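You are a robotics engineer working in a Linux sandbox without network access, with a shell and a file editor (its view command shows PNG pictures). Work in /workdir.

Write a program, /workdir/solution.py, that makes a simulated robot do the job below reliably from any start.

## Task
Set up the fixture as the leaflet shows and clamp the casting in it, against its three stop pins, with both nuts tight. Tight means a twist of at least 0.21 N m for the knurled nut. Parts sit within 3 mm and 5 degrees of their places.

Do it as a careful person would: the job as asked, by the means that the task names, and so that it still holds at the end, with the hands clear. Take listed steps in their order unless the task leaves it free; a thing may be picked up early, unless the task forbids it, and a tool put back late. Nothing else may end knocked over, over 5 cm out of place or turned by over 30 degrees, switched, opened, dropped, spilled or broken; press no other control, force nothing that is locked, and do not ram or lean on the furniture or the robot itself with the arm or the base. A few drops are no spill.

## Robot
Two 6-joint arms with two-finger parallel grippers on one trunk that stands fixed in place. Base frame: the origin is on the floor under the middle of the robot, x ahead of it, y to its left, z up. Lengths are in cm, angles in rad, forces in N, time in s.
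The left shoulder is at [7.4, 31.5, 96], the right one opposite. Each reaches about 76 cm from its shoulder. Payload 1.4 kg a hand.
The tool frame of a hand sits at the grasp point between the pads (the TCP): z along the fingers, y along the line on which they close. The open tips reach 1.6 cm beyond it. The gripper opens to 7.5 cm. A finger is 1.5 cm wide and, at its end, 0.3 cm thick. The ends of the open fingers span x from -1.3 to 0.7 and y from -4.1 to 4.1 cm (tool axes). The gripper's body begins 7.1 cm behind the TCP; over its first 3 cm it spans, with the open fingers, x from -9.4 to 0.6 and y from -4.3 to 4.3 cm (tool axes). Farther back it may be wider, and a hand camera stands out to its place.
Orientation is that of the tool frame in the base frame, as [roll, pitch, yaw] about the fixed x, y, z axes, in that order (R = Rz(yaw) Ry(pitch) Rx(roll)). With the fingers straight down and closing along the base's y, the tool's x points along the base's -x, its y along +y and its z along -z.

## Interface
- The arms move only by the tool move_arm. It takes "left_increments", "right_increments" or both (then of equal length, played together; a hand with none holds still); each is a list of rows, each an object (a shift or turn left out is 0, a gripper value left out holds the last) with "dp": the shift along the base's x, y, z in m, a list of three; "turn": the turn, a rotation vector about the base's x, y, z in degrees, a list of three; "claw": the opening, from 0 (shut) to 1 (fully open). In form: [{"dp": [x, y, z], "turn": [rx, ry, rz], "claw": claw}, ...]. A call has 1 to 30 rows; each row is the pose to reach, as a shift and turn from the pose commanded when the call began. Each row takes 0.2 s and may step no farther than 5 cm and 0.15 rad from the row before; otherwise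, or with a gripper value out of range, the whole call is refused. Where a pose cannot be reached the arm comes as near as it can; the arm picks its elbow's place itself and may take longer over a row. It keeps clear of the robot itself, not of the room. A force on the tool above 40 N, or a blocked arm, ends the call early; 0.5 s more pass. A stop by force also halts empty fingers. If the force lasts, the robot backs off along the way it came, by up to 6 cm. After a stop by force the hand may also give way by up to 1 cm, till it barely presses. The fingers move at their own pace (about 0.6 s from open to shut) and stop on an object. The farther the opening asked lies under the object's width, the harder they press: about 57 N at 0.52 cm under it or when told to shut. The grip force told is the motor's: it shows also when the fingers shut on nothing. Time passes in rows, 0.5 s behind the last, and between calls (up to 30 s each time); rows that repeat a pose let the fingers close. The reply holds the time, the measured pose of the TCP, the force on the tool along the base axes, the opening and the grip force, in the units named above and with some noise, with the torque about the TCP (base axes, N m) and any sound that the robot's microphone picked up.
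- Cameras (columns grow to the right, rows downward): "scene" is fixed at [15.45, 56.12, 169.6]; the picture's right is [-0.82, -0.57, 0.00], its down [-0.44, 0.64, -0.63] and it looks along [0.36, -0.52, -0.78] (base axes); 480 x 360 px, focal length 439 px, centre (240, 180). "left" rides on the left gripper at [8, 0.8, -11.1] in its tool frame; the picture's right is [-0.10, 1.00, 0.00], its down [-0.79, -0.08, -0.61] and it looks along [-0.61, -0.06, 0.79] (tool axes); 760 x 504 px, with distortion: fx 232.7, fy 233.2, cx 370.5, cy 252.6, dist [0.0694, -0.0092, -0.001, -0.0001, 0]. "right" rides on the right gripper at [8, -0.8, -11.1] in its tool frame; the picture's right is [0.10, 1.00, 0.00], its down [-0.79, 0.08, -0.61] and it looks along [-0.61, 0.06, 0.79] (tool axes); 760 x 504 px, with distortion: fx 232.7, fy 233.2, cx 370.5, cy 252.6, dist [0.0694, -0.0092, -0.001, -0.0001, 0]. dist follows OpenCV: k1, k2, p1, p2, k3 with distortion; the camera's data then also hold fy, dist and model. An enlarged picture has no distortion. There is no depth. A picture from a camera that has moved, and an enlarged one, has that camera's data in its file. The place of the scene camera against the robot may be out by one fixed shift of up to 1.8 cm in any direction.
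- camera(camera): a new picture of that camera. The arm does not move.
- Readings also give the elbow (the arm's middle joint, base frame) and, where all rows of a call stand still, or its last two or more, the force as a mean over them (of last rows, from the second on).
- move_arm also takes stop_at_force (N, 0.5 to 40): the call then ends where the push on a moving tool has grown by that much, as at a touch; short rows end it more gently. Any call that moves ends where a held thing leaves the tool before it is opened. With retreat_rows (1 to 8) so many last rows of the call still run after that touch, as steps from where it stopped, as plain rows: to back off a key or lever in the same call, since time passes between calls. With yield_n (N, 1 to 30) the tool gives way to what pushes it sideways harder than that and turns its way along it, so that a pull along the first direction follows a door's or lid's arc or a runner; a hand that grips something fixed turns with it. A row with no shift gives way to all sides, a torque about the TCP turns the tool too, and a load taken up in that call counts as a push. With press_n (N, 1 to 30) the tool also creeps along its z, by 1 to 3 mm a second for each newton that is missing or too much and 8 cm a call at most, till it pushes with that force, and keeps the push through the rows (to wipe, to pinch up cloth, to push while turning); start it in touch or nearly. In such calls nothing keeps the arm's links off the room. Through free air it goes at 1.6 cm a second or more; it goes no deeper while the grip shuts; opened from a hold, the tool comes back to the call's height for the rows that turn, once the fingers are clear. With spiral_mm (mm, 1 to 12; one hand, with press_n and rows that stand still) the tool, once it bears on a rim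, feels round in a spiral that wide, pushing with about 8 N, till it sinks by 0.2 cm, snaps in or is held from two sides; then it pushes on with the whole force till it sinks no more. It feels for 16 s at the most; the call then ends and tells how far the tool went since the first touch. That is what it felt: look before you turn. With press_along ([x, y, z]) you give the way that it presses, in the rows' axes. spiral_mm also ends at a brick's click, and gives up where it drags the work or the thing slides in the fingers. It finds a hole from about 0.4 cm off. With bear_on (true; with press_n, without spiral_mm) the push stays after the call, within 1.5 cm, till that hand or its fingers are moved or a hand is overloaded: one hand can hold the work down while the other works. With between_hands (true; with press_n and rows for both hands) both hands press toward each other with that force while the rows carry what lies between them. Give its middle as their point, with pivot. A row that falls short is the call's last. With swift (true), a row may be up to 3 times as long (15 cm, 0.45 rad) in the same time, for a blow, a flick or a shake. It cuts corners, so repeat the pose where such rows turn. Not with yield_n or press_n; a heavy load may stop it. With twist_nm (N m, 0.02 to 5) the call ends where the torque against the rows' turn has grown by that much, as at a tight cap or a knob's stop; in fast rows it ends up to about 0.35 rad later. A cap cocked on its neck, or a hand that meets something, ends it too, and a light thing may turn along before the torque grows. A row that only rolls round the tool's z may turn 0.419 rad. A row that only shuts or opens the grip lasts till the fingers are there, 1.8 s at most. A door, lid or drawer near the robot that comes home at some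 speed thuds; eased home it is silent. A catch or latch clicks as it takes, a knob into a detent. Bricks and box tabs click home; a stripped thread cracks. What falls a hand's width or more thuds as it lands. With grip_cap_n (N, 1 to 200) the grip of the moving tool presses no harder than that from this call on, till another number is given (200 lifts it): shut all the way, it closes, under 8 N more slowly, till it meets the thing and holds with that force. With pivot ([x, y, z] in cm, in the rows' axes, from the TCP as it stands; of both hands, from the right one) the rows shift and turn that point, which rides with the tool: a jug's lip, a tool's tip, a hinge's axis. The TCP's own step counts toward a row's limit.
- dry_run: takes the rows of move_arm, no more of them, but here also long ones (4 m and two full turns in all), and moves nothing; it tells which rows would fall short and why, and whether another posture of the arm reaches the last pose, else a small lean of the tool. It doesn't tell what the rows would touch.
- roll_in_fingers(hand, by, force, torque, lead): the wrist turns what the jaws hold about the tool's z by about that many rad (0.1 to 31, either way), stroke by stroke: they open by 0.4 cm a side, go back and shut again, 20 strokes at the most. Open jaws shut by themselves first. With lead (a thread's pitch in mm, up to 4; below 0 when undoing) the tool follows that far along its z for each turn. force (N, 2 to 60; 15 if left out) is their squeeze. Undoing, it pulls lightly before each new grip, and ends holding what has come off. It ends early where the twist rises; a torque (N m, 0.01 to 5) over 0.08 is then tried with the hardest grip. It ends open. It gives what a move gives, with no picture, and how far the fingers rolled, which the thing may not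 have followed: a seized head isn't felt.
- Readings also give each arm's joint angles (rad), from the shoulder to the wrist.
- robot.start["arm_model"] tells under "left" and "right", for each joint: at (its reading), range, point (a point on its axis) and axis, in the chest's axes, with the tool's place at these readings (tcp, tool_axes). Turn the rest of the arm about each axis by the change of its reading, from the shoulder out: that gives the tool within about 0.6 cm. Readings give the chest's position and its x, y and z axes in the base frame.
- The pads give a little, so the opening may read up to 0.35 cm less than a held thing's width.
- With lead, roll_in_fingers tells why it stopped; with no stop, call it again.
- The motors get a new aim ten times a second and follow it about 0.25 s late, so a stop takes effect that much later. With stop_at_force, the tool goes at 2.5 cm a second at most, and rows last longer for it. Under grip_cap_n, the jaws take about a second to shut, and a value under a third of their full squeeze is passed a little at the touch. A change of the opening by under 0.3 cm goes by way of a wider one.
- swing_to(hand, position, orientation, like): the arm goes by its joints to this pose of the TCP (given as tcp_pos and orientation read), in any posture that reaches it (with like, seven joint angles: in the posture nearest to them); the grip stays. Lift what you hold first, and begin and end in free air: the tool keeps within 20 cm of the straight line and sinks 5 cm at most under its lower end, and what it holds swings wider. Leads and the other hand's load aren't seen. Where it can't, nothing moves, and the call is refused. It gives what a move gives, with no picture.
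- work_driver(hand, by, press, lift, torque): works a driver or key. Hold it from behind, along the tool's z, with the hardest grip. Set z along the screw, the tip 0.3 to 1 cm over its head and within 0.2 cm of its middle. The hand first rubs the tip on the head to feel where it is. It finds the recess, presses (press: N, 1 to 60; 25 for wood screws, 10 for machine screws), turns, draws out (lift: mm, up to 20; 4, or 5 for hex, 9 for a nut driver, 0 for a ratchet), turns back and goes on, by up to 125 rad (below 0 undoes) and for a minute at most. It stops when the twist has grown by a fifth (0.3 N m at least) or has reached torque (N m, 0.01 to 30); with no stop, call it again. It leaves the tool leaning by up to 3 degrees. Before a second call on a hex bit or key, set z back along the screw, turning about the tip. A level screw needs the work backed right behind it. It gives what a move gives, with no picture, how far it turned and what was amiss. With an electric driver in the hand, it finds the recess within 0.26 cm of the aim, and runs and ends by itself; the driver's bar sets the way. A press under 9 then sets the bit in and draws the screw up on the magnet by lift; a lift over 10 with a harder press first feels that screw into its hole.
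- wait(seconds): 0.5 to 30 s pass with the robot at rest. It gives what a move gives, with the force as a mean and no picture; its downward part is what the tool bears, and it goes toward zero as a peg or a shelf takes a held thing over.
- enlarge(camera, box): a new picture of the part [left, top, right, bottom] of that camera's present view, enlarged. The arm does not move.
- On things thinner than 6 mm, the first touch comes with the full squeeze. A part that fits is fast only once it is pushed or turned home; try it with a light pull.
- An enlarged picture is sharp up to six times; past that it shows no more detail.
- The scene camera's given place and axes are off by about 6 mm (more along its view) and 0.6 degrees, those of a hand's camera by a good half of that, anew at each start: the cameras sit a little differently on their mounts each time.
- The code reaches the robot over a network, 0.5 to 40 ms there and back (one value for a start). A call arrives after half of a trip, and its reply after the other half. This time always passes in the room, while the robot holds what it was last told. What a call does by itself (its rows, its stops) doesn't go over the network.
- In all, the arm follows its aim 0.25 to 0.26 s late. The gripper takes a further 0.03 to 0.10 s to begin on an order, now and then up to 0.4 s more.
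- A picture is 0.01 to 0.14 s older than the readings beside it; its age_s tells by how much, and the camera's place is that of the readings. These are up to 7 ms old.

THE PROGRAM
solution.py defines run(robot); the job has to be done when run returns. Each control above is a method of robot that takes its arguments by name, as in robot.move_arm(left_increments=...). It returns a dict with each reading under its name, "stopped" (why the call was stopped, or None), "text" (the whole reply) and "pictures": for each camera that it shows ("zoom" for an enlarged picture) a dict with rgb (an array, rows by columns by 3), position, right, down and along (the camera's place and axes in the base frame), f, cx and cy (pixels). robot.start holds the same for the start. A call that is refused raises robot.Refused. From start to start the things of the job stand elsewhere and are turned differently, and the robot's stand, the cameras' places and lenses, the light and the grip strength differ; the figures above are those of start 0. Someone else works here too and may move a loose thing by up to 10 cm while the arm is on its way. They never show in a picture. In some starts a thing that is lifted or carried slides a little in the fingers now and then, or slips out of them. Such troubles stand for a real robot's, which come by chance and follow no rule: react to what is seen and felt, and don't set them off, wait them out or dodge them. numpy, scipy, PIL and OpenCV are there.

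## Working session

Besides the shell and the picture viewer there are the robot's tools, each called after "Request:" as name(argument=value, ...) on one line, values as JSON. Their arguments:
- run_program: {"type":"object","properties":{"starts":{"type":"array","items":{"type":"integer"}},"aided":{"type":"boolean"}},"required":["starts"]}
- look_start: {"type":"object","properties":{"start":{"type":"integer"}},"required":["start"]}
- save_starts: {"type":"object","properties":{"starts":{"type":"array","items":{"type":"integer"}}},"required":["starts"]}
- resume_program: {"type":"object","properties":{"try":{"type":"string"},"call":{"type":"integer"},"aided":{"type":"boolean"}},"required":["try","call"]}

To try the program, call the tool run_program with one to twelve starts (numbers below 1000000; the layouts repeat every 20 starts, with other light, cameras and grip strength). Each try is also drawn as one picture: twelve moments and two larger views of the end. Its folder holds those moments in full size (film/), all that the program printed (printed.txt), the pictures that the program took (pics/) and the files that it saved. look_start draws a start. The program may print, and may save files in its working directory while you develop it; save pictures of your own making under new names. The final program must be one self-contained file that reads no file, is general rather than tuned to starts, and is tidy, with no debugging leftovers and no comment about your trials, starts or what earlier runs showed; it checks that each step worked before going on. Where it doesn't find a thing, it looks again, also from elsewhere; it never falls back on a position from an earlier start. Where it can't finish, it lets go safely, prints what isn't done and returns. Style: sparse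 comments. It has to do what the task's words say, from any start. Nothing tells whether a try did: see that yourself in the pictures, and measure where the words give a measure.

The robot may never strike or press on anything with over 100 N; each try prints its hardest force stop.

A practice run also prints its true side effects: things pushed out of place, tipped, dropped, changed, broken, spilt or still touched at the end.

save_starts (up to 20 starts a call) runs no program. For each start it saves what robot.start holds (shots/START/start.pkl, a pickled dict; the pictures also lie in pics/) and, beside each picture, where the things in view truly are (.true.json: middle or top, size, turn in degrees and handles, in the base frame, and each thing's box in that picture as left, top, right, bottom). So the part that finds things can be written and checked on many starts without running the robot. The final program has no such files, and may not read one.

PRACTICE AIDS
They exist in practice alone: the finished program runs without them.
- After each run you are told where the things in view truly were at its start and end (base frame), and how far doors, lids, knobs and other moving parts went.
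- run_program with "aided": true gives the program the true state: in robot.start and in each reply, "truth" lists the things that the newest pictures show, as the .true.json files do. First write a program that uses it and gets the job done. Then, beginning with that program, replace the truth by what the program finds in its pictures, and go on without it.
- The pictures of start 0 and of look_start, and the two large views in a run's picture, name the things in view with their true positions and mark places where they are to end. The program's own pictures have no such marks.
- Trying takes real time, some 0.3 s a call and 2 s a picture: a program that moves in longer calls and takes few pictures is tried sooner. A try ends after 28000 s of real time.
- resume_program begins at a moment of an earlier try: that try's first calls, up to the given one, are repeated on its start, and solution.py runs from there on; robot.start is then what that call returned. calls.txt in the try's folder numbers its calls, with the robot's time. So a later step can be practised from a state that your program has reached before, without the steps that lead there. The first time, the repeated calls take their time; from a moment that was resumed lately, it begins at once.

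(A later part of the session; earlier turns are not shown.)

```bash
cd /workdir; cat src/c_vision.py src/d_parts.py
```

```text
# ---------------------------------------------------------------- pictures

class View:
    """A picture with the pose of its camera (x right, y down, z along)."""

    def __init__(self, picture, pose):
        self.pose = pose
        self.rgb = picture['rgb']
        self.f = vec(picture['f'], picture.get('fy', picture['f']))
        self.centre = vec(picture['cx'], picture['cy']) - 0.5
        self.dist = picture.get('dist')
        self.size = vec(*self.rgb.shape[1::-1])
        self.bright = np.percentile(self.rgb[::4, ::4], 90)
        self.tone = cv2.GaussianBlur(self.rgb.astype(np.float32) + 40, (0, 0), 0.7)

    def project(self, points, pose=None):
        pose = pose or self.pose
        local = (points - pose.p) @ pose.R
        xy = local[..., :2] / np.maximum(local[..., 2:], 0.05)
        if self.dist is not None:
            k1, k2, p1, p2 = self.dist[:4]
            x, y = xy[..., 0], xy[..., 1]
            r = np.minimum(x * x + y * y, 4.5)
            s = 1 + k1 * r + k2 * r * r
            xy = np.stack([x * s + 2 * p1 * x * y + p2 * (r + 2 * x * x),
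                           y * s + 2 * p2 * x * y + p1 * (r + 2 * y * y)], -1)
        return xy * self.f + self.centre

    def rays(self, pixels):
        xy = (np.asarray(pixels, float).reshape(-1, 2) - self.centre) / self.f
        if self.dist is not None:
            xy = cv2.undistortPointsIter(xy[:, None], np.eye(3), np.array(self.dist, float),
                                         None, None, (3, 20, 1e-9))[:, 0]
        return np.c_[xy, np.ones(len(xy))] @ self.pose.R.T

    def on_plane(self, pixels, height):
        rays = self.rays(pixels)
        return self.pose.p + rays * (height - self.pose.p[2]) / np.minimum(rays[:, 2:], -1e-3)

    def scale(self, point):
        """Pixels per cm at a point."""
        return self.f[0] / max((point - self.pose.p) @ self.pose.R[:, 2], 1.0)

    def shows(self, pixels):
        return ((pixels > 2) & (pixels < self.size - 3)).all(-1)

    def colour(self, points):
        pixels = self.project(points)
        pixels = pixels[self.shows(pixels)]
        return np.median(sample(self.rgb, pixels[None])[0], 0) if len(pixels) else None


def sample(image, pixels):
    return cv2.remap(image, pixels.astype(np.float32), None, cv2.INTER_LINEAR,
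                     borderMode=cv2.BORDER_REPLICATE)


def edge_field(tone, blur, floor=0.012):
    """Edge directions as doubled angles, of length near 1 on an edge of any contrast."""
    gx, gy = (cv2.Sobel(np.log(tone), cv2.CV_32F, a, b) / 8 for a, b in ((1, 0), (0, 1)))
    xx, yy, xy = (gx * gx).mean(2), (gy * gy).mean(2), (gx * gy).mean(2)
    field = np.dstack([xx - yy, 2 * xy]) / (xx + yy + floor ** 2)[..., None]
    return cv2.GaussianBlur(field, (0, 0), blur)


def doubled(normals):
    return np.stack([normals[..., 0] ** 2 - normals[..., 1] ** 2,
                     2 * normals[..., 0] * normals[..., 1]], -1)


def image_normals(view, points, tangents, camera=None):
    pixels = view.project(points, camera)
    along = unit(view.project(points + 0.01 * tangents, camera) - pixels)
    return pixels, along[..., ::-1] * vec(-1, 1)


def agreement(view, field, points, tangents, shifts, camera=None):
    """How well an enlarged picture's edges agree with a shape's, for each shift of the shape."""
    camera = camera or view.pose
    lens = camera.R @ np.array([[view.f[0], 0, 0], [0, view.f[1], 0], [*view.centre, 1]])
    u, v, depth = (np.float32(a)[:, None] + np.float32(b)
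                   for a, b in zip((shifts @ lens).T, ((points - camera.p) @ lens).T))
    depth = np.maximum(depth, 0.1)
    normals = doubled(image_normals(view, points, tangents, camera)[1])
    found = cv2.remap(field, u / depth, v / depth, cv2.INTER_NEAREST)
    return found.reshape(len(shifts), -1) @ np.float32(normals).ravel() / len(points)


def edge_offsets(view, pixels, normals, reach, rising):
    """How far along each normal the likeliest edge lies, and how strong it is."""
    steps = np.arange(-np.ceil(reach) - 1, np.ceil(reach) + 1.1, 0.5)
    line = pixels[:, None] + normals[:, None] * steps[:, None]
    side = normals[:, None, ::-1] * vec(-1, 1)
    profile = sum(sample(view.tone, line + k * side) for k in (-1.2, 0, 1.2)) / 3
    change = profile[:, 2:] - profile[:, :-2]
    slope = np.sqrt((change ** 2).mean(2)) * ~(rising[:, None] & (change.sum(2) < 0))
    before, here, after = slope[:, :-2], slope[:, 1:-1], slope[:, 2:]
    steps = steps[2:-2]
    contrast = here / profile[:, 2:-2].mean(2)
    merit = np.sqrt(contrast) * ((here >= before) & (here > after)) * np.exp(-0.7 * (steps / reach) ** 2)
    rows, best = np.arange(len(pixels)), merit.argmax(1)
    a, b, c = before[rows, best], here[rows, best], after[rows, best]
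    offsets = steps[best] + np.clip(0.25 * (a - c) / np.minimum(a - 2 * b + c, -1e-9), -0.25, 0.25)
    return offsets, contrast[rows, best] * (merit[rows, best] > 0)


class Fit:
    def __init__(self, values, spread, support, count):
        self.values, self.spread, self.support, self.count = values, spread, support, count


def fit_edges(view, model, sigma, reaches, start=None, painted=False):
    """Finds the values for which a model's edges lie on the picture's.

    model(values, frozen) gives the edge points, their tangents, the camera's pose and what it
    needs to give the same points again for values nearby. The values' prior is 0 +- sigma.
    Painted edges lie at height 0 and have their bright side to the right.
    """
    sigma = np.asarray(sigma, float)
    values = np.zeros(len(sigma)) if start is None else np.array(start, float)
    spread, support, count = np.diag(sigma ** 2), 0.0, 0
    for reach in reaches:
        points, tangents, camera, frozen = model(values, None)
        pixels, normals = image_normals(view, points, tangents, camera)
        keep = view.shows(pixels)
        if keep.sum() < 12:
            return Fit(values, np.diag(sigma ** 2), 0.0, 0)
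        pixels, normals = pixels[keep], normals[keep]
        offsets, strength = edge_offsets(view, pixels, normals, reach, painted & (points[keep, 2] == 0))
        slopes = []
        for step in np.diag(sigma * 1e-3):
            points, _, camera, _ = model(values + step, frozen)
            slopes.append(((view.project(points[keep], camera) - pixels) * normals).sum(1) * 1e3)
        slopes = np.array(slopes).T
        trust = np.clip((strength - 0.004) / 0.02, 0, 1)
        change, noise = np.zeros(len(sigma)), max(reach / 4, 0.5)
        for width in (4, 2, 1, 1):
            miss = offsets - slopes @ change
            weight = trust / (1 + (miss / (width * noise)) ** 2) ** 2 / (3 * noise) ** 2
            normal = slopes.T @ (slopes * weight[:, None]) + np.eye(len(sigma))
            change = np.linalg.solve(normal, slopes.T @ (weight * offsets) - values / sigma)
        values = values + change * sigma
        spread = np.linalg.inv(normal) * np.outer(sigma, sigma)
        agree = (np.abs(offsets - slopes @ change) < max(1.0, reach / 2.5)) & (strength > 0.009)
        support, count = float(agree.mean()), int(agree.sum())
    return Fit(values, spread, support, count)


def camera_pose(picture):
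    return Pose(picture['position'], frame(picture['right'], picture['down'], picture['along']))


def reaches(first):
    """Search widths in pixels, from wide to narrow."""
    first = float(np.clip(first, 3, 40))
    return [first, *np.geomspace(first, 1.5, 3 + int(np.log2(first / 1.5) * 1.3))]


def fit_body(view, body, pivot, axes, sigma, others, reach):
    """Fits a body's pose: a shift along the given axes and a turn about them, through the pivot."""
    start = body.pose
    spacing = float(np.clip(4 / view.scale(pivot), 0.08, 0.4))

    def posed(values):
        return start.turned_about(pivot, axes @ values[3:]).moved(axes @ values[:3])

    def model(values, frozen):
        pose = posed(values)
        frozen = frozen or Body(body.solids, pose).edges(view.pose.p, spacing, others, 0.08)
        return pose(frozen[0]), frozen[1] @ pose.R.T, view.pose, frozen

    fit = fit_edges(view, model, sigma, reaches(reach * view.scale(pivot)))
    fit.pose = posed(fit.values)
    return fit


def likely_poses(view, solids, middle, half, turns, step, others=()):
    """Scored poses of a shape within a square round a point, the best first."""
    field = edge_field(view.tone, max(0.55 * step * view.scale(middle), 0.7))
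    tiles = int(np.ceil(half / (25 * step)))
    steps = np.arange(-half / tiles, half / tiles + step / 2, step)
    grid = np.stack(np.meshgrid(steps, steps, [0]), -1).reshape(-1, 3)
    found = []
    for tile in itertools.product(*[np.linspace(-half, half, 2 * tiles + 1)[1::2]] * 2, [0]):
        if not view.shows(view.project(middle + tile + grid[::7])).any():
            continue
        for turn in turns:
            pose = Pose(middle + tile, turn)
            points, tangents = Body(solids, pose).edges(view.pose.p, 3 * step, others)
            if len(points) < 10:
                continue
            some = np.linspace(0, len(points) - 1, min(len(points), 90)).astype(int)
            scores = agreement(view, field, pose(points[some]), tangents[some] @ turn.T, grid)
            square = scores.reshape(len(steps), -1)
            peaks = np.flatnonzero((square == cv2.dilate(square, np.ones((7, 7)))) & (square > 0.12))
            found += [(float(scores[k]), pose.moved(grid[k])) for k in peaks]
    return sorted(found, key=lambda entry: -entry[0])
# ---------------------------------------------------------------- the fixture and its parts

BENCH = -2.0
HOLES = {'rest pad': [(3.9, 3.5), (0.0, -6.0), (-3.9, 3.5)],
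         'stop pin': [(5.785, -5.5), (5.785, 7.2), (-2.0, -9.28)],
         'heel post': [(9.8, 3.5), (-9.8, 3.5)]}
PAINT = {'rest pad': (230, 190, 60), 'stop pin': (235, 235, 235), 'heel post': (200, 50, 50)}
RING = (0.92, 1.27)
LABEL = rectangle(-10.8, -9.2, -8.0, -1.0)
STUDS = [(7.0, 3.5), (-7.0, 3.5)]
STUD_TOP = 6.35
SPIGOT = 1.4
PLATE = Body([Prism(rectangle(-12, 12, -12.5, 12.5), BENCH, 0, marks=[
    LABEL[::-1], *(circle(x, y, radius)[::way] for holes in HOLES.values() for x, y in holes
                   for radius, way in zip(RING, (1, -1)))])], Pose())
STUD = [Lathe([(0, 0), (0.37, 0), (0.37, STUD_TOP - 0.15), (0.25, STUD_TOP), (0, STUD_TOP)])]


def rectified(view, middle, steps):
    return sample(view.rgb, view.project(middle + np.stack(np.meshgrid(steps, steps, [0]), -1)[:, :, 0]))


def spot_rings(view, plate):
    """The painted rings found near where the plate's pose puts them, and their pixels."""
    radii = np.hypot(*np.meshgrid(*[np.arange(-9, 10) / 6] * 2))
    pattern = np.exp(-((radii - np.mean(RING)) / 0.25) ** 2).astype(np.float32)
    rings, pixels = [], []
    for ring in np.c_[np.vstack(list(HOLES.values())), np.zeros(8)]:
        flat = rectified(view, plate(ring), np.arange(-20, 21) / 6).max(2).astype(np.float32)
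        _, score, _, peak = cv2.minMaxLoc(cv2.matchTemplate(flat, pattern, cv2.TM_CCOEFF_NORMED))
        if score > 0.55:
            rings.append(ring)
            pixels.append(view.project(plate(ring) + vec(peak[0] - 11, peak[1] - 11, 0) / 6))
    return np.array(rings), np.array(pixels)


def spot_plate(view, middle, half, yaws):
    """The plate's likeliest pose near a point, from the picture rectified to the plate's height."""
    def detail(image):
        image = image.astype(np.float32)
        return cv2.GaussianBlur(image, (0, 0), 1.3) - cv2.GaussianBlur(image, (0, 0), 4)

    steps = np.arange(-half - 18, half + 18, 1 / 3)
    flat = detail(rectified(view, middle, steps))
    paint = [(PLATE.solids[0].outline, (50, 50, 50)), (LABEL, (220, 220, 220))]
    for name, holes in HOLES.items():
        paint += [(circle(x, y, r), c) for x, y in holes for r, c in ((RING[1], PAINT[name]), (RING[0], (50, 50, 50)))]
    best = []
    for yaw in yaws:
        drawing = np.full((432, 432, 3), 120, np.uint8)
        for polygon, colour in paint:
            cv2.fillPoly(drawing, [np.int32((polygon @ yawed(yaw)[:2, :2].T + 18) * 12 + 2)], colour)
        pattern = detail(cv2.resize(drawing, (108, 108), interpolation=cv2.INTER_AREA))
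        _, score, _, (i, j) = cv2.minMaxLoc(cv2.matchTemplate(flat, pattern, cv2.TM_CCOEFF_NORMED))
        best.append((score, yaw, i, j))
    score, yaw, i, j = max(best)
    return score, Pose(middle + vec(steps[i] + 18, steps[j] + 18, 0), yawed(yaw))


class Kind:
    """A kind of part. Its origin lies in the face that it rests on, at the place it is held by."""

    def __init__(self, name, solids, tint, spots, width, grip, rests, turns=(0,)):
        self.name, self.solids, self.tint, self.spots = name, solids, tint, np.array(spots, float)
        self.width, self.grip, self.rests, self.turns = width, grip, rests, turns
        self.round = len(turns) == 1
        corners = Body(solids, Pose()).corners()
        self.low, self.high = corners[:, 2].min(), corners[:, 2].max()
        self.size = np.ptp(corners, axis=0).max()

    def shows_in(self, view, pose):
        """Whether the picture has this kind's colour where the pose puts it."""
        colour = view.colour(pose(self.spots))
        if colour is None or self.tint == 'black':
            return colour is not None and tint(colour) == 'grey' and colour.mean() < 0.6 * view.bright
        return tint(colour) == self.tint


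def peg(*profile):
    return [Lathe([(0, -SPIGOT), (0.25, -SPIGOT), (0.4, 0.2 - SPIGOT), (0.4, 0), *profile])]


def ring_of(radius, height):
    return np.c_[circle(0, 0, radius, 12), np.full(12, height)]


def slot(x):
    return rounded([(x - 0.7, 4.7, 0.69), (x + 0.7, 4.7, 0.69), (x + 0.7, 10.32, 0.3), (x - 0.7, 10.32, 0.3)])


BOSS = vec(0, -4.92, 0)
PAD = Kind('rest pad', peg((0.89, 0), (0.89, 1.37), (0, 1.37)),
           'yellow', ring_of(0.4, 0.8), 1.8, 0.85, [0.0])
PIN = Kind('stop pin', peg((0.695, 0), (0.695, 3.54), (0.37, 4.0), (0, 4.0)),
           'grey', ring_of(0.4, 2.0), 1.4, 2.4, [0.0])
POST = Kind('heel post', peg((0.89, 0), (0.89, 2.96), (0.3, 2.96), (0.3, 3.46), (0.18, 3.6), (0, 3.6)),
            'red', ring_of(0.4, 1.5), 1.8, 1.9, [0.0])
WASHER = Kind('washer', [Lathe([(0.46, 0), (1.15, 0), (1.15, 0.58), (0.48, 0.58)])],
              'grey', ring_of(0.8, 0.6), 2.3, 0.3, [-0.2, BENCH + 0.8])
NUT = Kind('knurled nut', [Lathe([(0.44, 0), (1.0, 0), (1.0, 0.65), (1.48, 0.65), (1.48, 1.78), (0.46, 1.78)])],
           'black', ring_of(0.9, 1.8), 3.0, 1.25, [BENCH])
STRAP = Kind('strap', [Prism([(3.85, -1.1), (3.85, 1.1), (-2.25, 1.1), (-3.85, 0.6), (-3.85, -0.6), (-2.25, -1.1)],
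                             0, 1.2, [circle(0, 0, 0.5), circle(2.85, 0, 0.42)])],
             'blue', ring_of(0.8, 1.2), 2.2, 0.7, [-0.4], range(-24, 25, 8))
CASTING = Kind('casting', [
    Prism(rounded([(-5, -8.5, 1.4), (5, -8.5, 1.4), (5, 8.5, 1.3), (1.77, 8.5, 0.7), (0.72, 6.6, 0),
                   (-5, 6.01, 0.4)]) - BOSS[:2], 0, 1.58, [slot(2.01), slot(-2.01)]),
    Lathe([(0.9, 1.58), (2.25, 1.58), (1.96, 4.6), (0.95, 4.6)])],
    'grey', ring_of(3.0, 1.6), 4.1, 3.3, [BENCH], range(-20, 21, 5))


def tint(rgb):
    red, green, blue = np.asarray(rgb, float) + 8
    if red > 1.9 * green:
        return 'red'
    if blue > 1.55 * red:
        return 'blue'
    if min(red, green) > 1.45 * blue:
        return 'yellow'
    return 'grey'


class Thing(Body):
    def __init__(self, kind, pose):
        super().__init__(kind.solids, pose)
        self.kind = kind

    def overlaps(self, other):
        return min(a.distance(b.pose(b.kind.spots)).min() for a, b in ((self, other), (other, self))) < 0.15


# ---------------------------------------------------------------- the hand

OPENING = 7.5
PINCH = vec(-0.15, 0, 1.0)
DOWN = np.diag([-1.0, 1.0, -1.0])
FINGER = [(1.6, -0.55, 0.5, 0.28), (-1.18, -3.1, 0.55, 0.75), (-3.8, -5.9, 0.55, 1.83), (-6.5, -9.4, 0.6, 3.0)]
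FINGER_EDGES = [((0.452, 0, 1.603), (-0.8, -0.039, 1.327), 8), ((-0.8, -0.039, 1.327), (-3.44, 0.087, -1.67), 22),
                ((0.452, 0, 1.603), (0.52, 0.265, 1.618), 4), ((0.52, 0.265, 1.618), (0.538, 0.744, -1.176), 18),
                ((0.538, 0.744, -1.176), (0.554, 1.827, -3.82), 22)]


def box(low, high):
    return Hull(np.array(list(itertools.product(*zip(low, high))), float))


@functools.lru_cache
def hand_solids(opening):
    fingers = [Hull(np.array([(x, side * (opening / 2 + y), z) for z, back, front, thick in FINGER[k:k + 2]
                              for x in (back, front) for y in (0, thick)]))
               for side in (1, -1) for k in range(3)]
    return fingers + [box((-9.4, -4.5, -18), (0.6, 4.5, -6.5))]


def finger_edges(opening):
    return joined((mirror * (np.linspace(a, b, count + 6)[3:-3] + Y * opening / 2),
                   np.tile(mirror * unit(np.subtract(b, a)), (count, 1)))
                  for mirror in (vec(1, 1, 1), vec(1, -1, 1)) for a, b, count in FINGER_EDGES)


def attitude(heading, tilt):
    """The tool's axes with the fingers pointing down and, by the tilt, toward the heading."""
    return yawed(heading) @ rot(-Y * np.radians(tilt)) @ DOWN


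def pinching(point, heading, tilt):
    return Pose(point, attitude(heading, tilt)) * Pose(-PINCH)
```

```bash
cd /workdir; cat src/e_arm.py
```

```text
# ---------------------------------------------------------------- the arms

JOINTS = [0, 1, 3, 4, 5, 6]
STIFFNESS = vec(80, 80, 80, 20, 10, 10) * 100
FRICTION = np.radians([0.35, 1.0, 0.8, 0.6, 0.4, 0.35])
BACKLASH = np.radians([0.155, 0, 0, 0, 0, 0])
ELBOW_BENT = 0.4


class Chain:
    """An arm's six joints, from the robot's own model."""

    def __init__(self, model, chest):
        self.home = np.array(model['at'])[JOINTS]
        self.low, self.high = np.array(model['range'])[JOINTS].T + vec(0.07, -0.07)[:, None]
        self.low[2] = ELBOW_BENT
        self.points = chest(np.array(model['point'])[JOINTS])
        self.axes = unit(np.array(model['axis'])[JOINTS]) @ chest.R.T
        self.tool = chest * Pose(model['tcp'], frame(*model['tool_axes']))

    def forward(self, angles):
        """The tool's pose and its Jacobian."""
        link, axes, points = Pose(), np.zeros((6, 3)), np.zeros((6, 3))
        for k, turn in enumerate(self.axes * (angles - self.home)[:, None]):
            axes[k], points[k] = link.R @ self.axes[k], link(self.points[k])
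            matrix = rot(turn)
            link = link * Pose(self.points[k] - matrix @ self.points[k], matrix)
        pose = link * self.tool
        return pose, np.vstack([np.cross(axes, pose.p - points).T, axes.T])

    def solve(self, goal, angles):
        """The joint angles nearest to a pose, and what they miss it by. The place counts most."""
        weights = vec(1, 1, 1, 6, 6, 6)
        for _ in range(40):
            pose, jacobian = self.forward(angles)
            miss, jacobian = pose.to(goal) * weights, jacobian * weights[:, None]
            free = np.ones(6)
            for _ in range(2):
                used = jacobian * free
                step = np.linalg.solve(used.T @ used + 0.3 * np.eye(6), used.T @ miss)
                free *= ~((angles <= self.low) & (step < 0) | (angles >= self.high) & (step > 0))
                if free.all():
                    break
            if np.abs(step).max() < 2e-5:
                break
            angles = np.clip(angles + step / max(1, np.abs(step).max() / 0.3), self.low, self.high)
        return angles, norm(miss)


class Friction:
    """How far each joint's aim has to lead it before it moves: a middle and a half width."""

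    def __init__(self):
        self.state = np.c_[np.zeros(6), FRICTION]
        self.spread = np.diag([0.3, 0.2]) ** 2 * FRICTION[:, None, None] ** 2

    def lead(self, way, share=1.0):
        return self.state[:, 0] + way * share * self.state[:, 1]

    def learn(self, way, lead, travel):
        drift = np.diag([0.03 ** 2 + 0.15 ** 2 * travel, 0.02 ** 2 + 0.1 ** 2 * travel])
        self.spread += drift * FRICTION[:, None, None] ** 2
        for k in np.flatnonzero(way):
            row = vec(1, way[k])
            gain = self.spread[k] @ row / (row @ self.spread[k] @ row + (0.12 * FRICTION[k]) ** 2)
            self.state[k] += gain * (lead[k] - row @ self.state[k])
            self.spread[k] -= np.outer(gain, row @ self.spread[k])
        self.state[:, 1] = np.clip(self.state[:, 1], 0.3 * FRICTION, 2.5 * FRICTION)


class Arm:
    """Moves an arm in the plate's frame. Pictures of the plate correct what the motors read."""

    def __init__(self, robot, side, base):
        start = robot.start
        self.robot, self.side, self.base = robot, side, base
        self.sign = 1 if side == 'left' else -1
        self.chain = Chain(start['arm_model'][side], Pose(start['chest position'], frame(*start['chest axes'])))
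        self.reading = start
        self.motors = self.read_motors()
        self.aim, self.way, self.lag = self.motors.copy(), np.zeros(6), np.zeros(6)
        self.stuck = np.zeros(6, bool)
        self.friction = Friction()
        self.opening = OPENING
        self.lens = start['pictures'][side]
        self.mount = self.read_pose().inverse() * camera_pose(self.lens)
        self.casing = [box(vec(7.6, 0.8 * self.sign - 1.4, -13.6), vec(10.5, 0.8 * self.sign + 1.4, -10.7)),
                       box(vec(0, 0.8 * self.sign - 0.7, -16), vec(9.5, 0.8 * self.sign + 0.7, -12))]
        # Errors: six joint offsets, six sags, then the shift and turn of the base.
        self.errors = np.zeros(12)
        self.spread = np.diag(np.r_[np.radians([0.5, 0.7, 0.7, 2, 2, 2, 0.01, 0.8, 0.8, 1.5, 1.5, 1.5]),
                                    1.5, 1.5, 1.5, np.radians([0.3, 0.3, 2])] ** 2)
        self.held, self.in_hand = None, None

    def read(self, name):
        return np.array(self.reading[f'{self.side}_{name}'], float)

    def read_pose(self):
        return Pose(self.read('tcp_pos'), Rotation.from_euler('xyz', self.read('orientation')).as_matrix())

    def read_motors(self):
        """The joint angles, refined by the tool's place, which is told with more digits."""
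        angles = self.read('joint angles')[JOINTS]
        pose, jacobian = self.chain.forward(angles)
        slopes = jacobian[:3]
        return angles + slopes.T @ np.linalg.solve(slopes @ slopes.T + 400 * np.eye(3), self.read('tcp_pos') - pose.p)

    def error_terms(self, angles):
        return np.c_[np.eye(6), np.diag(self.chain.forward(angles)[1][2] / vec(50, 50, 50, 20, 20, 20))]

    @property
    def angles(self):
        return self.motors + self.lag + self.error_terms(self.motors) @ self.errors

    @property
    def pose(self):
        return self.base * self.chain.forward(self.angles)[0]

    def jacobian(self, point):
        pose, jacobian = self.chain.forward(self.angles)
        shift, turn = self.base.R @ jacobian[:3], self.base.R @ jacobian[3:]
        return np.vstack([shift + np.cross(turn.T, point - self.base(pose.p)).T, turn])

    def hand(self, pose=None, opening=None):
        opening = float(self.read('gripper_width')) if opening is None else opening
        return Body(hand_solids(round(opening, 1)) + self.casing, pose or self.pose)

    def solve(self, goal, start=None):
        return self.chain.solve(self.base.inverse() * goal, self.angles if start is None else start)

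    def facing(self, point):
        """The heading from the shoulder to a point."""
        return bearing(point - self.base(self.chain.points[0]))

    # -- pictures

    def look(self, point=None, half_width=None):
        """A picture, enlarged round a point if one is given."""
        camera = self.pose * self.mount
        if point is None:
            return View(self.robot.camera(camera=self.side)['pictures'][self.side], camera)
        whole = View(self.lens, camera)
        half = np.clip(half_width * whole.scale(point), whole.size[0] / 12, 300) * whole.size / whole.size[0]
        middle = np.clip(whole.project(point), half, whole.size - half)
        picture = self.robot.enlarge(camera=self.side, box=[round(v) for v in (*middle - half, *middle + half)])
        return View(picture['pictures']['zoom'], camera)

    def doubt(self, camera):
        """How the errors move the camera, and the spread of its pose."""
        lever = np.cross(np.eye(3), camera.p - self.base.p).T
        slopes = np.c_[self.jacobian(camera.p) @ self.error_terms(self.motors),
                       np.block([[np.eye(3), lever], [np.zeros((3, 3)), np.eye(3)]])]
        return slopes, slopes @ self.spread @ slopes.T + np.diag([0.005] * 3 + [0.0003] * 3) ** 2

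    def correct(self, camera, change, remaining):
        """Takes in a measured change to the camera's pose, with the spread that remains."""
        slopes, spread = self.doubt(camera)
        gain = self.spread @ slopes.T @ np.linalg.inv(spread)
        self.spread -= gain @ (spread - remaining) @ gain.T
        update = gain @ change
        self.errors += update[:12]
        self.base = self.base.moved(update[12:15], update[15:])

    def unsettle(self, degrees):
        self.spread[:6, :6] += np.diag(np.radians(degrees * vec(0.4, 0.4, 0.4, 1, 1, 1)) ** 2)

    # -- motion

    def send(self, aims, opening=None, **options):
        start = self.chain.forward(self.aim)[0]
        self.opening = self.opening if opening is None else opening
        rows = []
        for aim in aims:
            change = start.to(self.chain.forward(aim)[0])
            rows.append({'dp': list(change[:3] / 100), 'turn': list(np.degrees(change[3:])),
                         'claw': float(np.clip(self.opening / OPENING, 0, 1))})
        self.reading = self.robot.move_arm(**{f'{self.side}_increments': rows}, **options)
        moved = self.read_motors() - self.motors
        self.motors = self.motors + moved
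        self.lag = np.clip(self.lag - moved, -BACKLASH, BACKLASH)
        self.aim = aims[-1].copy()
        self.unsettle(0.03 + 0.6 * np.sqrt(norm(moved)) * min(1, 10 * norm(moved)))
        if self.reading['stopped']:
            self.aim, self.way = self.motors + self.friction.lead(0), np.zeros(6)
        return moved

    def drive(self, path, share=1.0, touching=False, opening=None, **options):
        """Leads the joints along a path of angles, with friction and backlash taken up ahead."""
        before, offset = self.angles, self.error_terms(self.motors) @ self.errors
        motors, lead, lag, aims = self.motors.copy(), self.aim - self.motors, self.lag.copy(), []
        ways = np.zeros(6)
        for angles in path:
            step = angles - before
            way = np.sign(step) * (np.abs(step) > 1e-4)
            turned = (way != 0) & (way != self.way)
            lead = np.where(turned, self.friction.lead(way, share), lead + way * self.stuck * 0.08 * FRICTION)
            lag = np.where(way != 0, -way * BACKLASH, lag)
            if turned.any() and not aims:
                aims.append(motors + lead)
            offset = self.error_terms(angles - offset) @ self.errors
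            motors = np.where(way != 0, angles - offset - lag, motors)
            before, self.way = np.where(way != 0, angles, before), np.where(way != 0, way, self.way)
            ways = np.where(way != 0, np.where(turned, 0, ways) + step, ways)
            self.stuck[:] = False
            aims.append(motors + lead)
        aims, moved = self.spaced(aims + aims[-1:]), np.zeros(6)
        for first in range(0, len(aims), 30):
            moved += self.send(aims[first:first + 30], opening, **options)
            if self.reading['stopped']:
                return False
        if not touching:
            slid = (np.abs(ways) > 0.6 * FRICTION) | (moved * self.way > 0.1 * FRICTION) & (ways != 0)
            self.friction.learn(self.way * slid, self.aim - self.motors, norm(moved))
            self.stuck = (ways != 0) & ~slid & (np.abs(moved) < 0.3 * np.abs(ways))
        return True

    def spaced(self, aims):
        result = [self.aim]
        for aim in aims:
            change = self.chain.forward(result[-1])[0].to(self.chain.forward(aim)[0])
            result += list(np.linspace(result[-1], aim, 2 + int(max(norm(change[:3]) / 4, norm(change[3:]) / 0.12)))[1:])
        return result[1:]

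    def line(self, goal, step=1.5, start=None):
        """Joint angles along a straight line."""
        path = [self.angles if start is None else start]
        first = self.base * self.chain.forward(path[0])[0]
        change = first.to(goal)
        count = 1 + int(max(norm(change[:3]) / step, norm(change[3:]) / 0.1))
        for share in np.arange(1, count + 1) / count:
            path.append(self.solve(first.moved(share * change[:3], share * change[3:]), path[-1])[0])
        return path[1:]

    def go(self, goal, step=1.5, **options):
        return self.drive(self.line(goal, step), **options)

    def route(self, goal, height):
        """Joint angles that lead up to a height, across and down to a goal."""
        here = self.pose
        up = self.line(here.moved(Z * max(height - here.p[2], 0)), 2.5)
        over = self.solve(goal.moved(Z * max(height - goal.p[2], 0)), up[-1])[0]
        across = np.linspace(up[-1], over, 2 + int(max(np.abs(over - up[-1]) * vec(16, 16, 12, 10, 10, 10))))
        return up + list(across[1:]) + self.line(goal, 2.0, over)

    def nudge(self, goal, point, tolerance):
        """One fine step toward a pose, by the joints that make it most surely.

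        The tolerance holds for the shift of a point of the tool's frame and for the turn.
        """
        here = self.pose
        miss = np.r_[goal(point) - here(point), here.to(goal)[3:]] / tolerance
        jacobian = self.jacobian(here(point)) / tolerance[:, None]
        leverage = np.linalg.norm(jacobian, axis=0)
        options = []
        for free in itertools.product((0, 1), repeat=6):
            used = jacobian * free
            step = np.linalg.solve(used.T @ used + np.diag((0.15 * leverage) ** 2), used.T @ miss)
            doubt = np.where(step * self.way < 0, 0.12 * FRICTION + 0.5 * BACKLASH, 0.02 * FRICTION) * free
            options.append((norm(used @ step - miss) ** 2 + norm(leverage * np.hypot(doubt, 0.15 * step)) ** 2, free))
        used = jacobian * min(options)[1]
        step = np.linalg.solve(used.T @ used + np.diag((0.05 * leverage) ** 2), used.T @ miss)
        if np.abs(step).max() < 1e-4:
            return False
        return self.drive([self.angles + step], share=0.9)

    def settle(self, goal, point, tolerance, tries=5):
        for _ in range(tries):
            here = self.pose
            miss = np.r_[goal(point) - here(point), here.to(goal)[3:]] / tolerance
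            if norm(miss[:2]) < 1.2 and np.abs(miss[2:]).max() < 1.5 or not self.nudge(goal, point, tolerance):
                break

    def grip(self, opening, **options):
        self.send([self.aim] * 3, opening, **options)
        return float(self.read('gripper_width'))
```

```bash
cd /workdir; cat src/f_sight.py src/g_hands.py; cat dev/x1.py dev/h.py
```

```text
# ---------------------------------------------------------------- what is where

WORKPLACE = vec(48, 0, 76)
VIEWPOINTS = [(42, 27, 96), (44, 14, 94), (40, 38, 94), (49, 22, 93), (35, 20, 96)]


class Cell:
    """The two arms and all that is known about the bench."""

    def __init__(self, robot):
        self.robot = robot
        self.left, self.right = (Arm(robot, side, Pose(-WORKPLACE)) for side in ('left', 'right'))
        self.studs = [Body(STUD, Pose((x, y, 0))) for x, y in STUDS]
        self.loose, self.placed = [], []

    def bodies(self, *but):
        return [body for body in self.studs + self.placed + self.loose if not any(body is b for b in but)]

    def screens(self, arm, *but):
        """All that can hide something from a hand's camera."""
        if arm.held:
            arm.held.pose = arm.pose * arm.in_hand
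        hand = arm.hand()
        hand.solids = hand.solids[:6]
        return [hand] + self.bodies(*but) + [held for held in [arm.held] if held and held not in but]

    def calibrate(self, arm, view):
        """Finds from the fingers' outlines how the camera sits on the hand."""
        points, tangents = finger_edges(float(arm.read('gripper_width')))
        shifts = np.mgrid[-1:1:0.06, -1:1:0.06, -1.8:1.81:0.15].reshape(3, -1).T
        scores = agreement(view, edge_field(view.tone, 2.5), points, tangents, -shifts @ arm.mount.R.T, arm.mount)

        def model(values, _):
            return points, tangents, arm.mount * Pose(values[:3], rot(values[3:])), None

        fit = fit_edges(view, model, [0.3, 0.3, 0.6] + [0.004] * 3, reaches(7), np.r_[shifts[scores.argmax()], 0, 0, 0])
        if fit.support > 0.6:
            arm.mount = model(fit.values, None)[2]
        view.pose = arm.pose * arm.mount
        return fit.support > 0.6

    def register(self, arm, view, search=False):
        """Corrects the arm's and the view's pose by what the view shows of the plate."""
        camera, screens = arm.pose * arm.mount, self.screens(arm)
        root = np.linalg.cholesky(arm.doubt(camera)[1])
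        near = np.clip(view.on_plane(view.size / 2, 0)[0], -12, 12)
        spacing = float(np.clip(6 / view.scale(near), 0.15, 0.4))

        def model(values, frozen):
            pose = camera.moved(*np.split(root @ values, 2))
            if not frozen:
                points, tangents = PLATE.edges(pose.p, spacing, screens, 0.15)
                curves = [(points[points[:, 2] == 0], tangents[points[:, 2] == 0])]
                for stud in self.studs:
                    points, tangents = stud.edges(pose.p, spacing, [s for s in screens if s is not stud], 0.1)
                    curves.append((stud.pose(points[points[:, 2] > 0.1]), tangents[points[:, 2] > 0.1]))
                frozen = joined(curves)
            return *frozen, pose, frozen

        start = np.zeros(6)
        blur = norm(np.c_[np.eye(3), np.cross(np.eye(3), near - camera.p).T] @ root)
        if search or blur > 0.35:
            view.pose = camera
            rings, pixels = spot_rings(view, spot_plate(view, vec(0, 0, 0), 6, range(-9, 10, 3))[1] if search else Pose())
            if len(rings) > 2:
                start, blur = least_squares(
                    lambda v: np.r_[(view.project(rings, camera.moved(*np.split(root @ v, 2))) - pixels).ravel()
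                                    / (0.1 * view.scale(near)), 0.3 * v], start, loss='soft_l1').x, 0.12
        fit = fit_edges(view, model, np.ones(6), reaches((0.15 + 2 * blur) * view.scale(near)), start, painted=True)
        good = fit.support > 0.55 and fit.count > 40
        if good:
            arm.correct(camera, root @ fit.values, root @ fit.spread @ root.T)
        view.pose = arm.pose * arm.mount
        return good

    def take_viewpoint(self, arm, number):
        point = arm.base(vec(1, arm.sign, 1) * VIEWPOINTS[number % len(VIEWPOINTS)])
        arm.drive(arm.route(pinching(point, arm.facing(point), 15), point[2] - 3))

    def view_plate(self, arm, search=False):
        """Looks down on the plate."""
        point = vec(0, 0, 16)
        arm.drive(arm.route(pinching(point, arm.facing(point) / 2, 25), 15))
        view = arm.look(vec(-2, 0, 0), 26)
        return view if self.register(arm, view, search) or self.register(arm, view, True) else None

    def find_plate(self, arm):
        calibrated, guess = False, arm.base
        for number in range(len(VIEWPOINTS)):
            arm.base = guess
            self.take_viewpoint(arm, number)
            calibrated = calibrated or self.calibrate(arm, arm.look(arm.pose(0.5 * Z), 6.5))
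            score, plate = spot_plate(arm.look(), vec(0, 0, 0), 12, range(-180, 180, 5))
            arm.base = plate.inverse() * arm.base
            if score > 0.25 and calibrated and self.view_plate(arm, search=True):
                return
        raise Trouble(f'the {arm.side} hand does not find the plate')

    def fit_thing(self, arm, view, thing, shift, lift, lean, reach, *but):
        turn = 1e-4 if thing.kind.round else 0.08
        pivot = thing.pose(Z * thing.kind.grip)
        fit = fit_body(view, thing, pivot, np.eye(3), [shift, shift, lift, lean, lean, turn],
                       self.screens(arm, thing, *but) + [box_under(thing.pose.p[2] - 0.2)], reach)
        if not thing.kind.shows_in(view, fit.pose):
            fit.support = 0.0
        return fit

    def scan(self, arm, view, kinds, middle, half):
        """The things of these kinds that a view shows within a square."""
        found, step = [], float(np.clip(2 / view.scale(middle), 0.08, 0.2))
        for kind in kinds:
            for rest in kind.rests:
                poses = likely_poses(view, kind.solids, vec(*middle[:2], rest), half,
                                     [yawed(turn) for turn in kind.turns], step * max(1, kind.size / 4) ** 0.5,
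                                     [box_under(rest - 0.1)])
                tried = []
                for score, pose in poses[:40]:
                    if len(tried) > 5 or any(norm(pose.p - p) < 1 for p in tried) or not kind.shows_in(view, pose):
                        continue
                    tried.append(pose.p)
                    fit = self.fit_thing(arm, view, Thing(kind, pose), 0.3, 0.1, 0.01, 0.25)
                    found.append((fit.support + score, fit.support, Thing(kind, fit.pose)))
        things = []
        for merit, support, thing in sorted(found, key=lambda entry: -entry[0]):
            if merit > 0.95 and not any(thing.overlaps(other) for other in things):
                thing.merit, thing.support = merit, support
                things.append(thing)
        return things

    def survey(self, arm, kinds, number=0):
        """Notes the loose things on an arm's side of the plate."""
        self.take_viewpoint(arm, number)
        self.register(arm, arm.look(vec(0, 0, 0), 20))
        middle = vec(-2, 30 * arm.sign, -1)
        self.loose = [thing for thing in self.loose if thing.kind not in kinds]
        self.loose += self.scan(arm, arm.look(middle, 21), kinds, middle, 17)

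    def find_again(self, arm, thing, within):
        """Measures a loose thing from close by. Tells whether it is still there."""
        kind = thing.kind
        middle = thing.corners().mean(0)
        view = arm.look(middle, kind.size * 0.7 + within + 1.5)
        poses = [thing.pose]
        if within > 0.5:
            poses = [pose for _, pose in likely_poses(view, kind.solids, thing.pose.p, within, [thing.pose.R], 0.08,
                                                      [box_under(thing.pose.p[2] - 0.1)])[:3]]
        fits = [self.fit_thing(arm, view, Thing(kind, pose), 0.5, 0.4, 0.025, 0.25, thing) for pose in poses]
        best = max(fits, key=lambda fit: fit.support, default=None)
        if best is None or best.support < 0.5:
            return False
        thing.pose = best.pose
        return True

    def fit_held(self, arm, view):
        """Measures how the held thing sits in the fingers."""
        thing, tool = arm.held, arm.pose
        thing.pose = tool * arm.in_hand
        fit = fit_body(view, thing, tool(PINCH), tool.R, [0.25, 0.1, 0.25, 0.02, 0.06, 0.02], self.screens(arm, thing), 0.3)
        if fit.support > 0.5:
            thing.pose, arm.in_hand = fit.pose, tool.inverse() * fit.pose
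        return fit.support > 0.5


def box_under(height):
    return Body([box((-90, -90, height - 5), (90, 90, height))], Pose())
# ---------------------------------------------------------------- picking and placing

CARRY = 13.0
FINE = np.r_[0.03, 0.03, 0.1, np.radians([0.8, 0.8, 1.0])]
ROUGH = np.r_[0.07, 0.07, 0.07, np.radians([1.2, 1.2, 1.5])]


class Handler(Cell):
    def room(self, arm, pose, opening, obstacles):
        """The gap between the hand at a pose and some points."""
        return arm.hand(pose, opening).distance(obstacles).min()

    def obstacles(self, point, *but):
        return np.vstack([body.wires() for body in self.bodies(*but) if norm(body.pose.p - point) < 24] + [point - 50 * Z])

    def best_heading(self, arm, point, headings, tilt, opening, obstacles):
        """The heading that leaves the most reach and room for a grip at a point, with its merit."""
        options, angles = [], arm.solve(pinching(point, arm.facing(point), 40))[0]
        for heading in headings:
            pose = pinching(point, heading, tilt)
            low, miss = arm.solve(pose, angles)
            if miss < 0.05:
                miss += arm.solve(pose.moved(5 * Z), low)[1]
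            merit = -5 * miss - 0.003 * abs(wrap(heading - arm.facing(point))) - max(0, 0.6 - low[2])
            options.append((merit + (min(self.room(arm, pose, opening, obstacles), 1.0) if miss < 0.2 else -1), heading))
        return max(options)

    def plan(self, arm, thing, seat):
        """The fingers' tilt, and their headings at the thing and at its seat."""
        kind, ends, plans = thing.kind, [], []
        for pose in (thing.pose, seat):
            point = pose(Z * kind.grip)
            headings = arm.facing(point) + np.arange(-45, 46, 15) if kind.round else [pose.yaw]
            ends.append((point, headings, self.obstacles(point, thing)))
        for tilt in range(8, 47, 3):
            (first, taking), (last, putting) = (
                self.best_heading(arm, point, headings, tilt, kind.width + 1.6, obstacles)
                for point, headings, obstacles in ends)
            plans.append((min(first, last) - 0.004 * tilt, tilt, taking, putting))
            if min(first, last) > 0.85:
                break
        return max(plans)[1:]

    def pick(self, arm, thing, heading, tilt):
        kind, yaw = thing.kind, thing.pose.yaw

        def grasp(lift):
            turn = 0 if kind.round else thing.pose.yaw - yaw
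            return pinching(thing.pose(Z * kind.grip) + lift * Z, heading + turn, tilt)

        arm.drive(arm.route(grasp(kind.high - kind.grip + 2.5), CARRY), opening=min(kind.width + 2.0, OPENING))
        if not self.find_again(arm, thing, 1.8):
            return False
        arm.go(grasp(kind.high - kind.grip + 1.0))
        arm.go(grasp(0.5))
        if not self.find_again(arm, thing, 0.4):
            return False
        arm.settle(grasp(0), PINCH, ROUGH)
        in_hand = arm.pose.inverse() * thing.pose
        width = arm.grip(0)
        if abs(width - kind.width + 0.15) > 0.5:
            arm.grip(kind.width + 2.0)
            return False
        arm.held, arm.in_hand = thing, in_hand.moved(-Y * in_hand(Z * kind.grip)[1])
        self.loose.remove(thing)
        arm.go(arm.pose.moved(2.5 * Z), 0.6, touching=True)
        return True

    def carrying(self, arm, seat, heading, tilt):
        """The tool's pose that has the held thing at a seat."""
        if not arm.held.kind.round:
            return seat * arm.in_hand.inverse()
        axes = attitude(heading, tilt)
        axes = rot(np.cross(axes @ arm.in_hand.R[:, 2], Z)) @ axes
        return Pose(seat.p - axes @ arm.in_hand.p, axes)

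    def line_up(self, arm, seat, heading, tilt, lift):
        """Brings the held thing to a height over its seat, by eye."""
        kind = arm.held.kind
        for _ in range(5):
            tip = arm.in_hand(Z * kind.low)
            view = arm.look(arm.pose(arm.in_hand(Z * (kind.low + kind.high) / 2)) - 0.5 * Z, kind.size * 0.6 + 3.5)
            seen = self.register(arm, view)
            if not self.fit_held(arm, view):
                raise Trouble(f'the {kind.name} is not seen in the fingers')
            goal = self.carrying(arm, seat.moved(lift * Z), heading, tilt)
            tip = arm.in_hand(Z * kind.low)
            if seen and norm((goal(tip) - arm.pose(tip))[:2]) < 0.06 and arm.pose(tip)[2] < goal(tip)[2] + 0.3:
                return
            arm.settle(goal, tip, FINE)

    def insert(self, arm, seat, heading, tilt, entry):
        """Lowers the held thing to its seat. It meets its hole or stud at the entry's height over that."""
        thing = arm.held

        def goal(lift):
            return self.carrying(arm, seat.moved(lift * Z), heading, tilt)

        arm.drive(arm.route(goal(entry + 2.2), CARRY))
        view = arm.look(arm.pose(PINCH), 13)
        self.register(arm, view)
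        self.fit_held(arm, view)
        arm.go(goal(entry + 0.7), 0.7)
        self.line_up(arm, seat, heading, tilt, entry + 0.3)
        tip = arm.in_hand(Z * thing.kind.low)
        arm.nudge(goal(entry - 0.3), tip, FINE)
        arm.go(goal(-0.2), 0.4, touching=True)
        return (arm.pose * arm.in_hand).p[2] - seat.p[2]

    def let_go(self, arm):
        thing = arm.held
        thing.pose = arm.pose * arm.in_hand
        arm.grip(thing.kind.width + 1.2)
        arm.held = None
        arm.go(arm.pose.moved(3 * Z), 1.0)
        return thing
def run(robot):
    c=Handler(robot);arm=c.left
    for a in (c.right,c.left): c.take_viewpoint(a,0)
    c.find_plate(arm);c.survey(arm,[PAD,PIN,POST,WASHER,NUT])
    for kind in (PAD,PIN,POST):
        for x,y in HOLES[kind.name]:
            seat=Pose((x,y,0));thing=min((t for t in c.loose if t.kind is kind),key=lambda t:t.pose.p[0])
            t=time.time();tilt,h0,h1=c.plan(arm,thing,seat);dbg('PLAN',kind.name,x,y,tilt,h0,h1,time.time()-t)
            if not c.pick(arm,thing,h0,tilt): dbg('pick failed');return
            dbg('left',c.insert(arm,seat,h1,tilt,SPIGOT))
            arm.look(seat.p+Z,5)
            c.let_go(arm);thing.pose=seat;c.placed.append(thing)
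            v=arm.look(seat.p+Z,9);c.register(arm,v);f=c.fit_thing(arm,v,thing,.2,.3,.05,.3);dbg('END',f.support,seat.to(f.pose)*D)
    c.view_plate(arm)
import pickle,time,os,sys,traceback
np.set_printoptions(precision=2,suppress=True,linewidth=250)
D=vec(1,1,1,57.3,57.3,57.3)
class DBG: n=0;log=[];f=None;dir='.';draw=True;truth={};k=0
def dbg(*a):
    if DBG.f is None: DBG.f=open(DBG.dir+'/dbg.txt','w')
    print('%03d'%DBG.n,*[round(float(x),2) if isinstance(x,(float,np.floating)) else x for x in a],file=DBG.f,flush=True)
class Logged:
    def __init__(s,r): s.r=r;s.start=r.start;s.Refused=getattr(r,'Refused',Exception)
    def __getattr__(s,name):
        def call(**k):
            r=getattr(s.r,name)(**k);DBG.n+=1
            DBG.log.append((name,k,{a:({c:{x:y for x,y in p.items() if x!='rgb'} for c,p in b.items()} if a=='pictures' else b) for a,b in r.items()}))
            if r.get('stopped'): dbg('STOPPED',r['stopped'])
            t=r.get('text','')
            for w in ('reach','sound','heard','clear of','thud','click'):
                if w in t: dbg('TEXT',[l for l in t.split('\n') if w in l][0][:260]);break
            return r
        return call
def _draw(view,pts,tag,col=(255,0,255)):
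    if not DBG.draw: return
    if getattr(view,'im',None) is None: view.im=view.rgb.copy();view.n=DBG.n
    for p in view.project(pts):
        if np.abs(p).max()<5000: cv2.circle(view.im,(int(round(p[0]*8)),int(round(p[1]*8))),6,col,-1,cv2.LINE_AA,3)
    cv2.imwrite(DBG.dir+'/o_%03d.jpg'%view.n,view.im[...,::-1],[1,88])
_fe=fit_edges
def fit_edges(view,model,*a,**k):
    f=_fe(view,model,*a,**k);DBG.fit=f;DBG.model=model;return f
def _last(view,col):
    P,_,c,_=DBG.model(DBG.fit.values,None);p=view.pose;view.pose=c;_draw(view,P,'',col);view.pose=p
def hook(cls,name):
    def deco(g):
        f=getattr(cls,name,None)
        if f: setattr(cls,name,lambda *a,**k:g(f,*a,**k))
    return deco
@hook(Cell,'register')
def _(f,c,arm,view,*a,**k):
    p=arm.pose;r=f(c,arm,view,*a,**k);dbg(' reg',arm.side[0],r,DBG.fit.support,DBG.fit.count,p.to(arm.pose)*D);_last(view,(0,255,0));return r
@hook(Cell,'calibrate')
def _(f,c,arm,view,*a,**k):
    p=arm.mount;r=f(c,arm,view,*a,**k);dbg(' cal',arm.side[0],r,DBG.fit.support,DBG.fit.count,p.to(arm.mount)*D);_last(view,(0,255,255));return r
@hook(Cell,'scan')
def _(f,c,arm,view,*a,**k):
    t=time.time();r=f(c,arm,view,*a,**k);dbg(' scan',time.time()-t,'; '.join('%s %s %.0f s%.2f m%.2f'%(x.kind.name,x.pose.p,x.pose.yaw,x.support,x.merit) for x in r))
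    for x in r: _draw(view,x.pose(x.edges(view.pose.p,.15)[0]),'')
    return r
@hook(Cell,'find_again')
def _(f,c,arm,thing,*a,**k):
    p=thing.pose;r=f(c,arm,thing,*a,**k);dbg(' again',thing.kind.name,r,DBG.fit.support,p.to(thing.pose)*D);_draw(DBG.view,thing.pose(thing.edges(DBG.view.pose.p,.12)[0]),'');return r
@hook(Cell,'fit_held')
def _(f,c,arm,view,*a,**k):
    p=arm.in_hand;r=f(c,arm,view,*a,**k);dbg(' held',r,DBG.fit.support,DBG.fit.count,p.to(arm.in_hand)*D,'at',arm.held.pose(Z*arm.held.kind.low),arm.held.pose.lean);_last(view,(255,0,255));return r
@hook(Arm,'look')
def _(f,arm,*a,**k):
    DBG.view=f(arm,*a,**k);return DBG.view
@hook(Arm,'nudge')
def _(f,arm,goal,pt,*a,**k):
    p=arm.pose;r=f(arm,goal,pt,*a,**k);dbg('  nudge',goal(pt)-p(pt),'->',goal(pt)-arm.pose(pt),(arm.pose.to(goal)*D)[3:].round(1));return r
@hook(Arm,'go')
def _(f,arm,goal,*a,**k):
    r=f(arm,goal,*a,**k);dbg('  go',arm.pose.to(goal)*D,'F',arm.read('wrist_force'));return r
@hook(Arm,'grip')
def _(f,arm,o,*a,**k):
    p=arm.pose;r=f(arm,o,*a,**k);dbg('  grip',o,r,arm.read('finger_force'),p.to(arm.pose)*D);return r
_run=run
def run(robot):
    try: _run(Logged(robot))
    finally: pickle.dump((({k:v for k,v in robot.start.items()}),DBG.log),open(DBG.dir+'/log.pkl','wb'))
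DBG.views={}
@hook(Arm,'look')
def _(f,arm,*a,**k):
    v=f(arm,*a,**k)
    if os.environ.get('KEEP'): DBG.views[DBG.n]=(v,arm)
    return v
```

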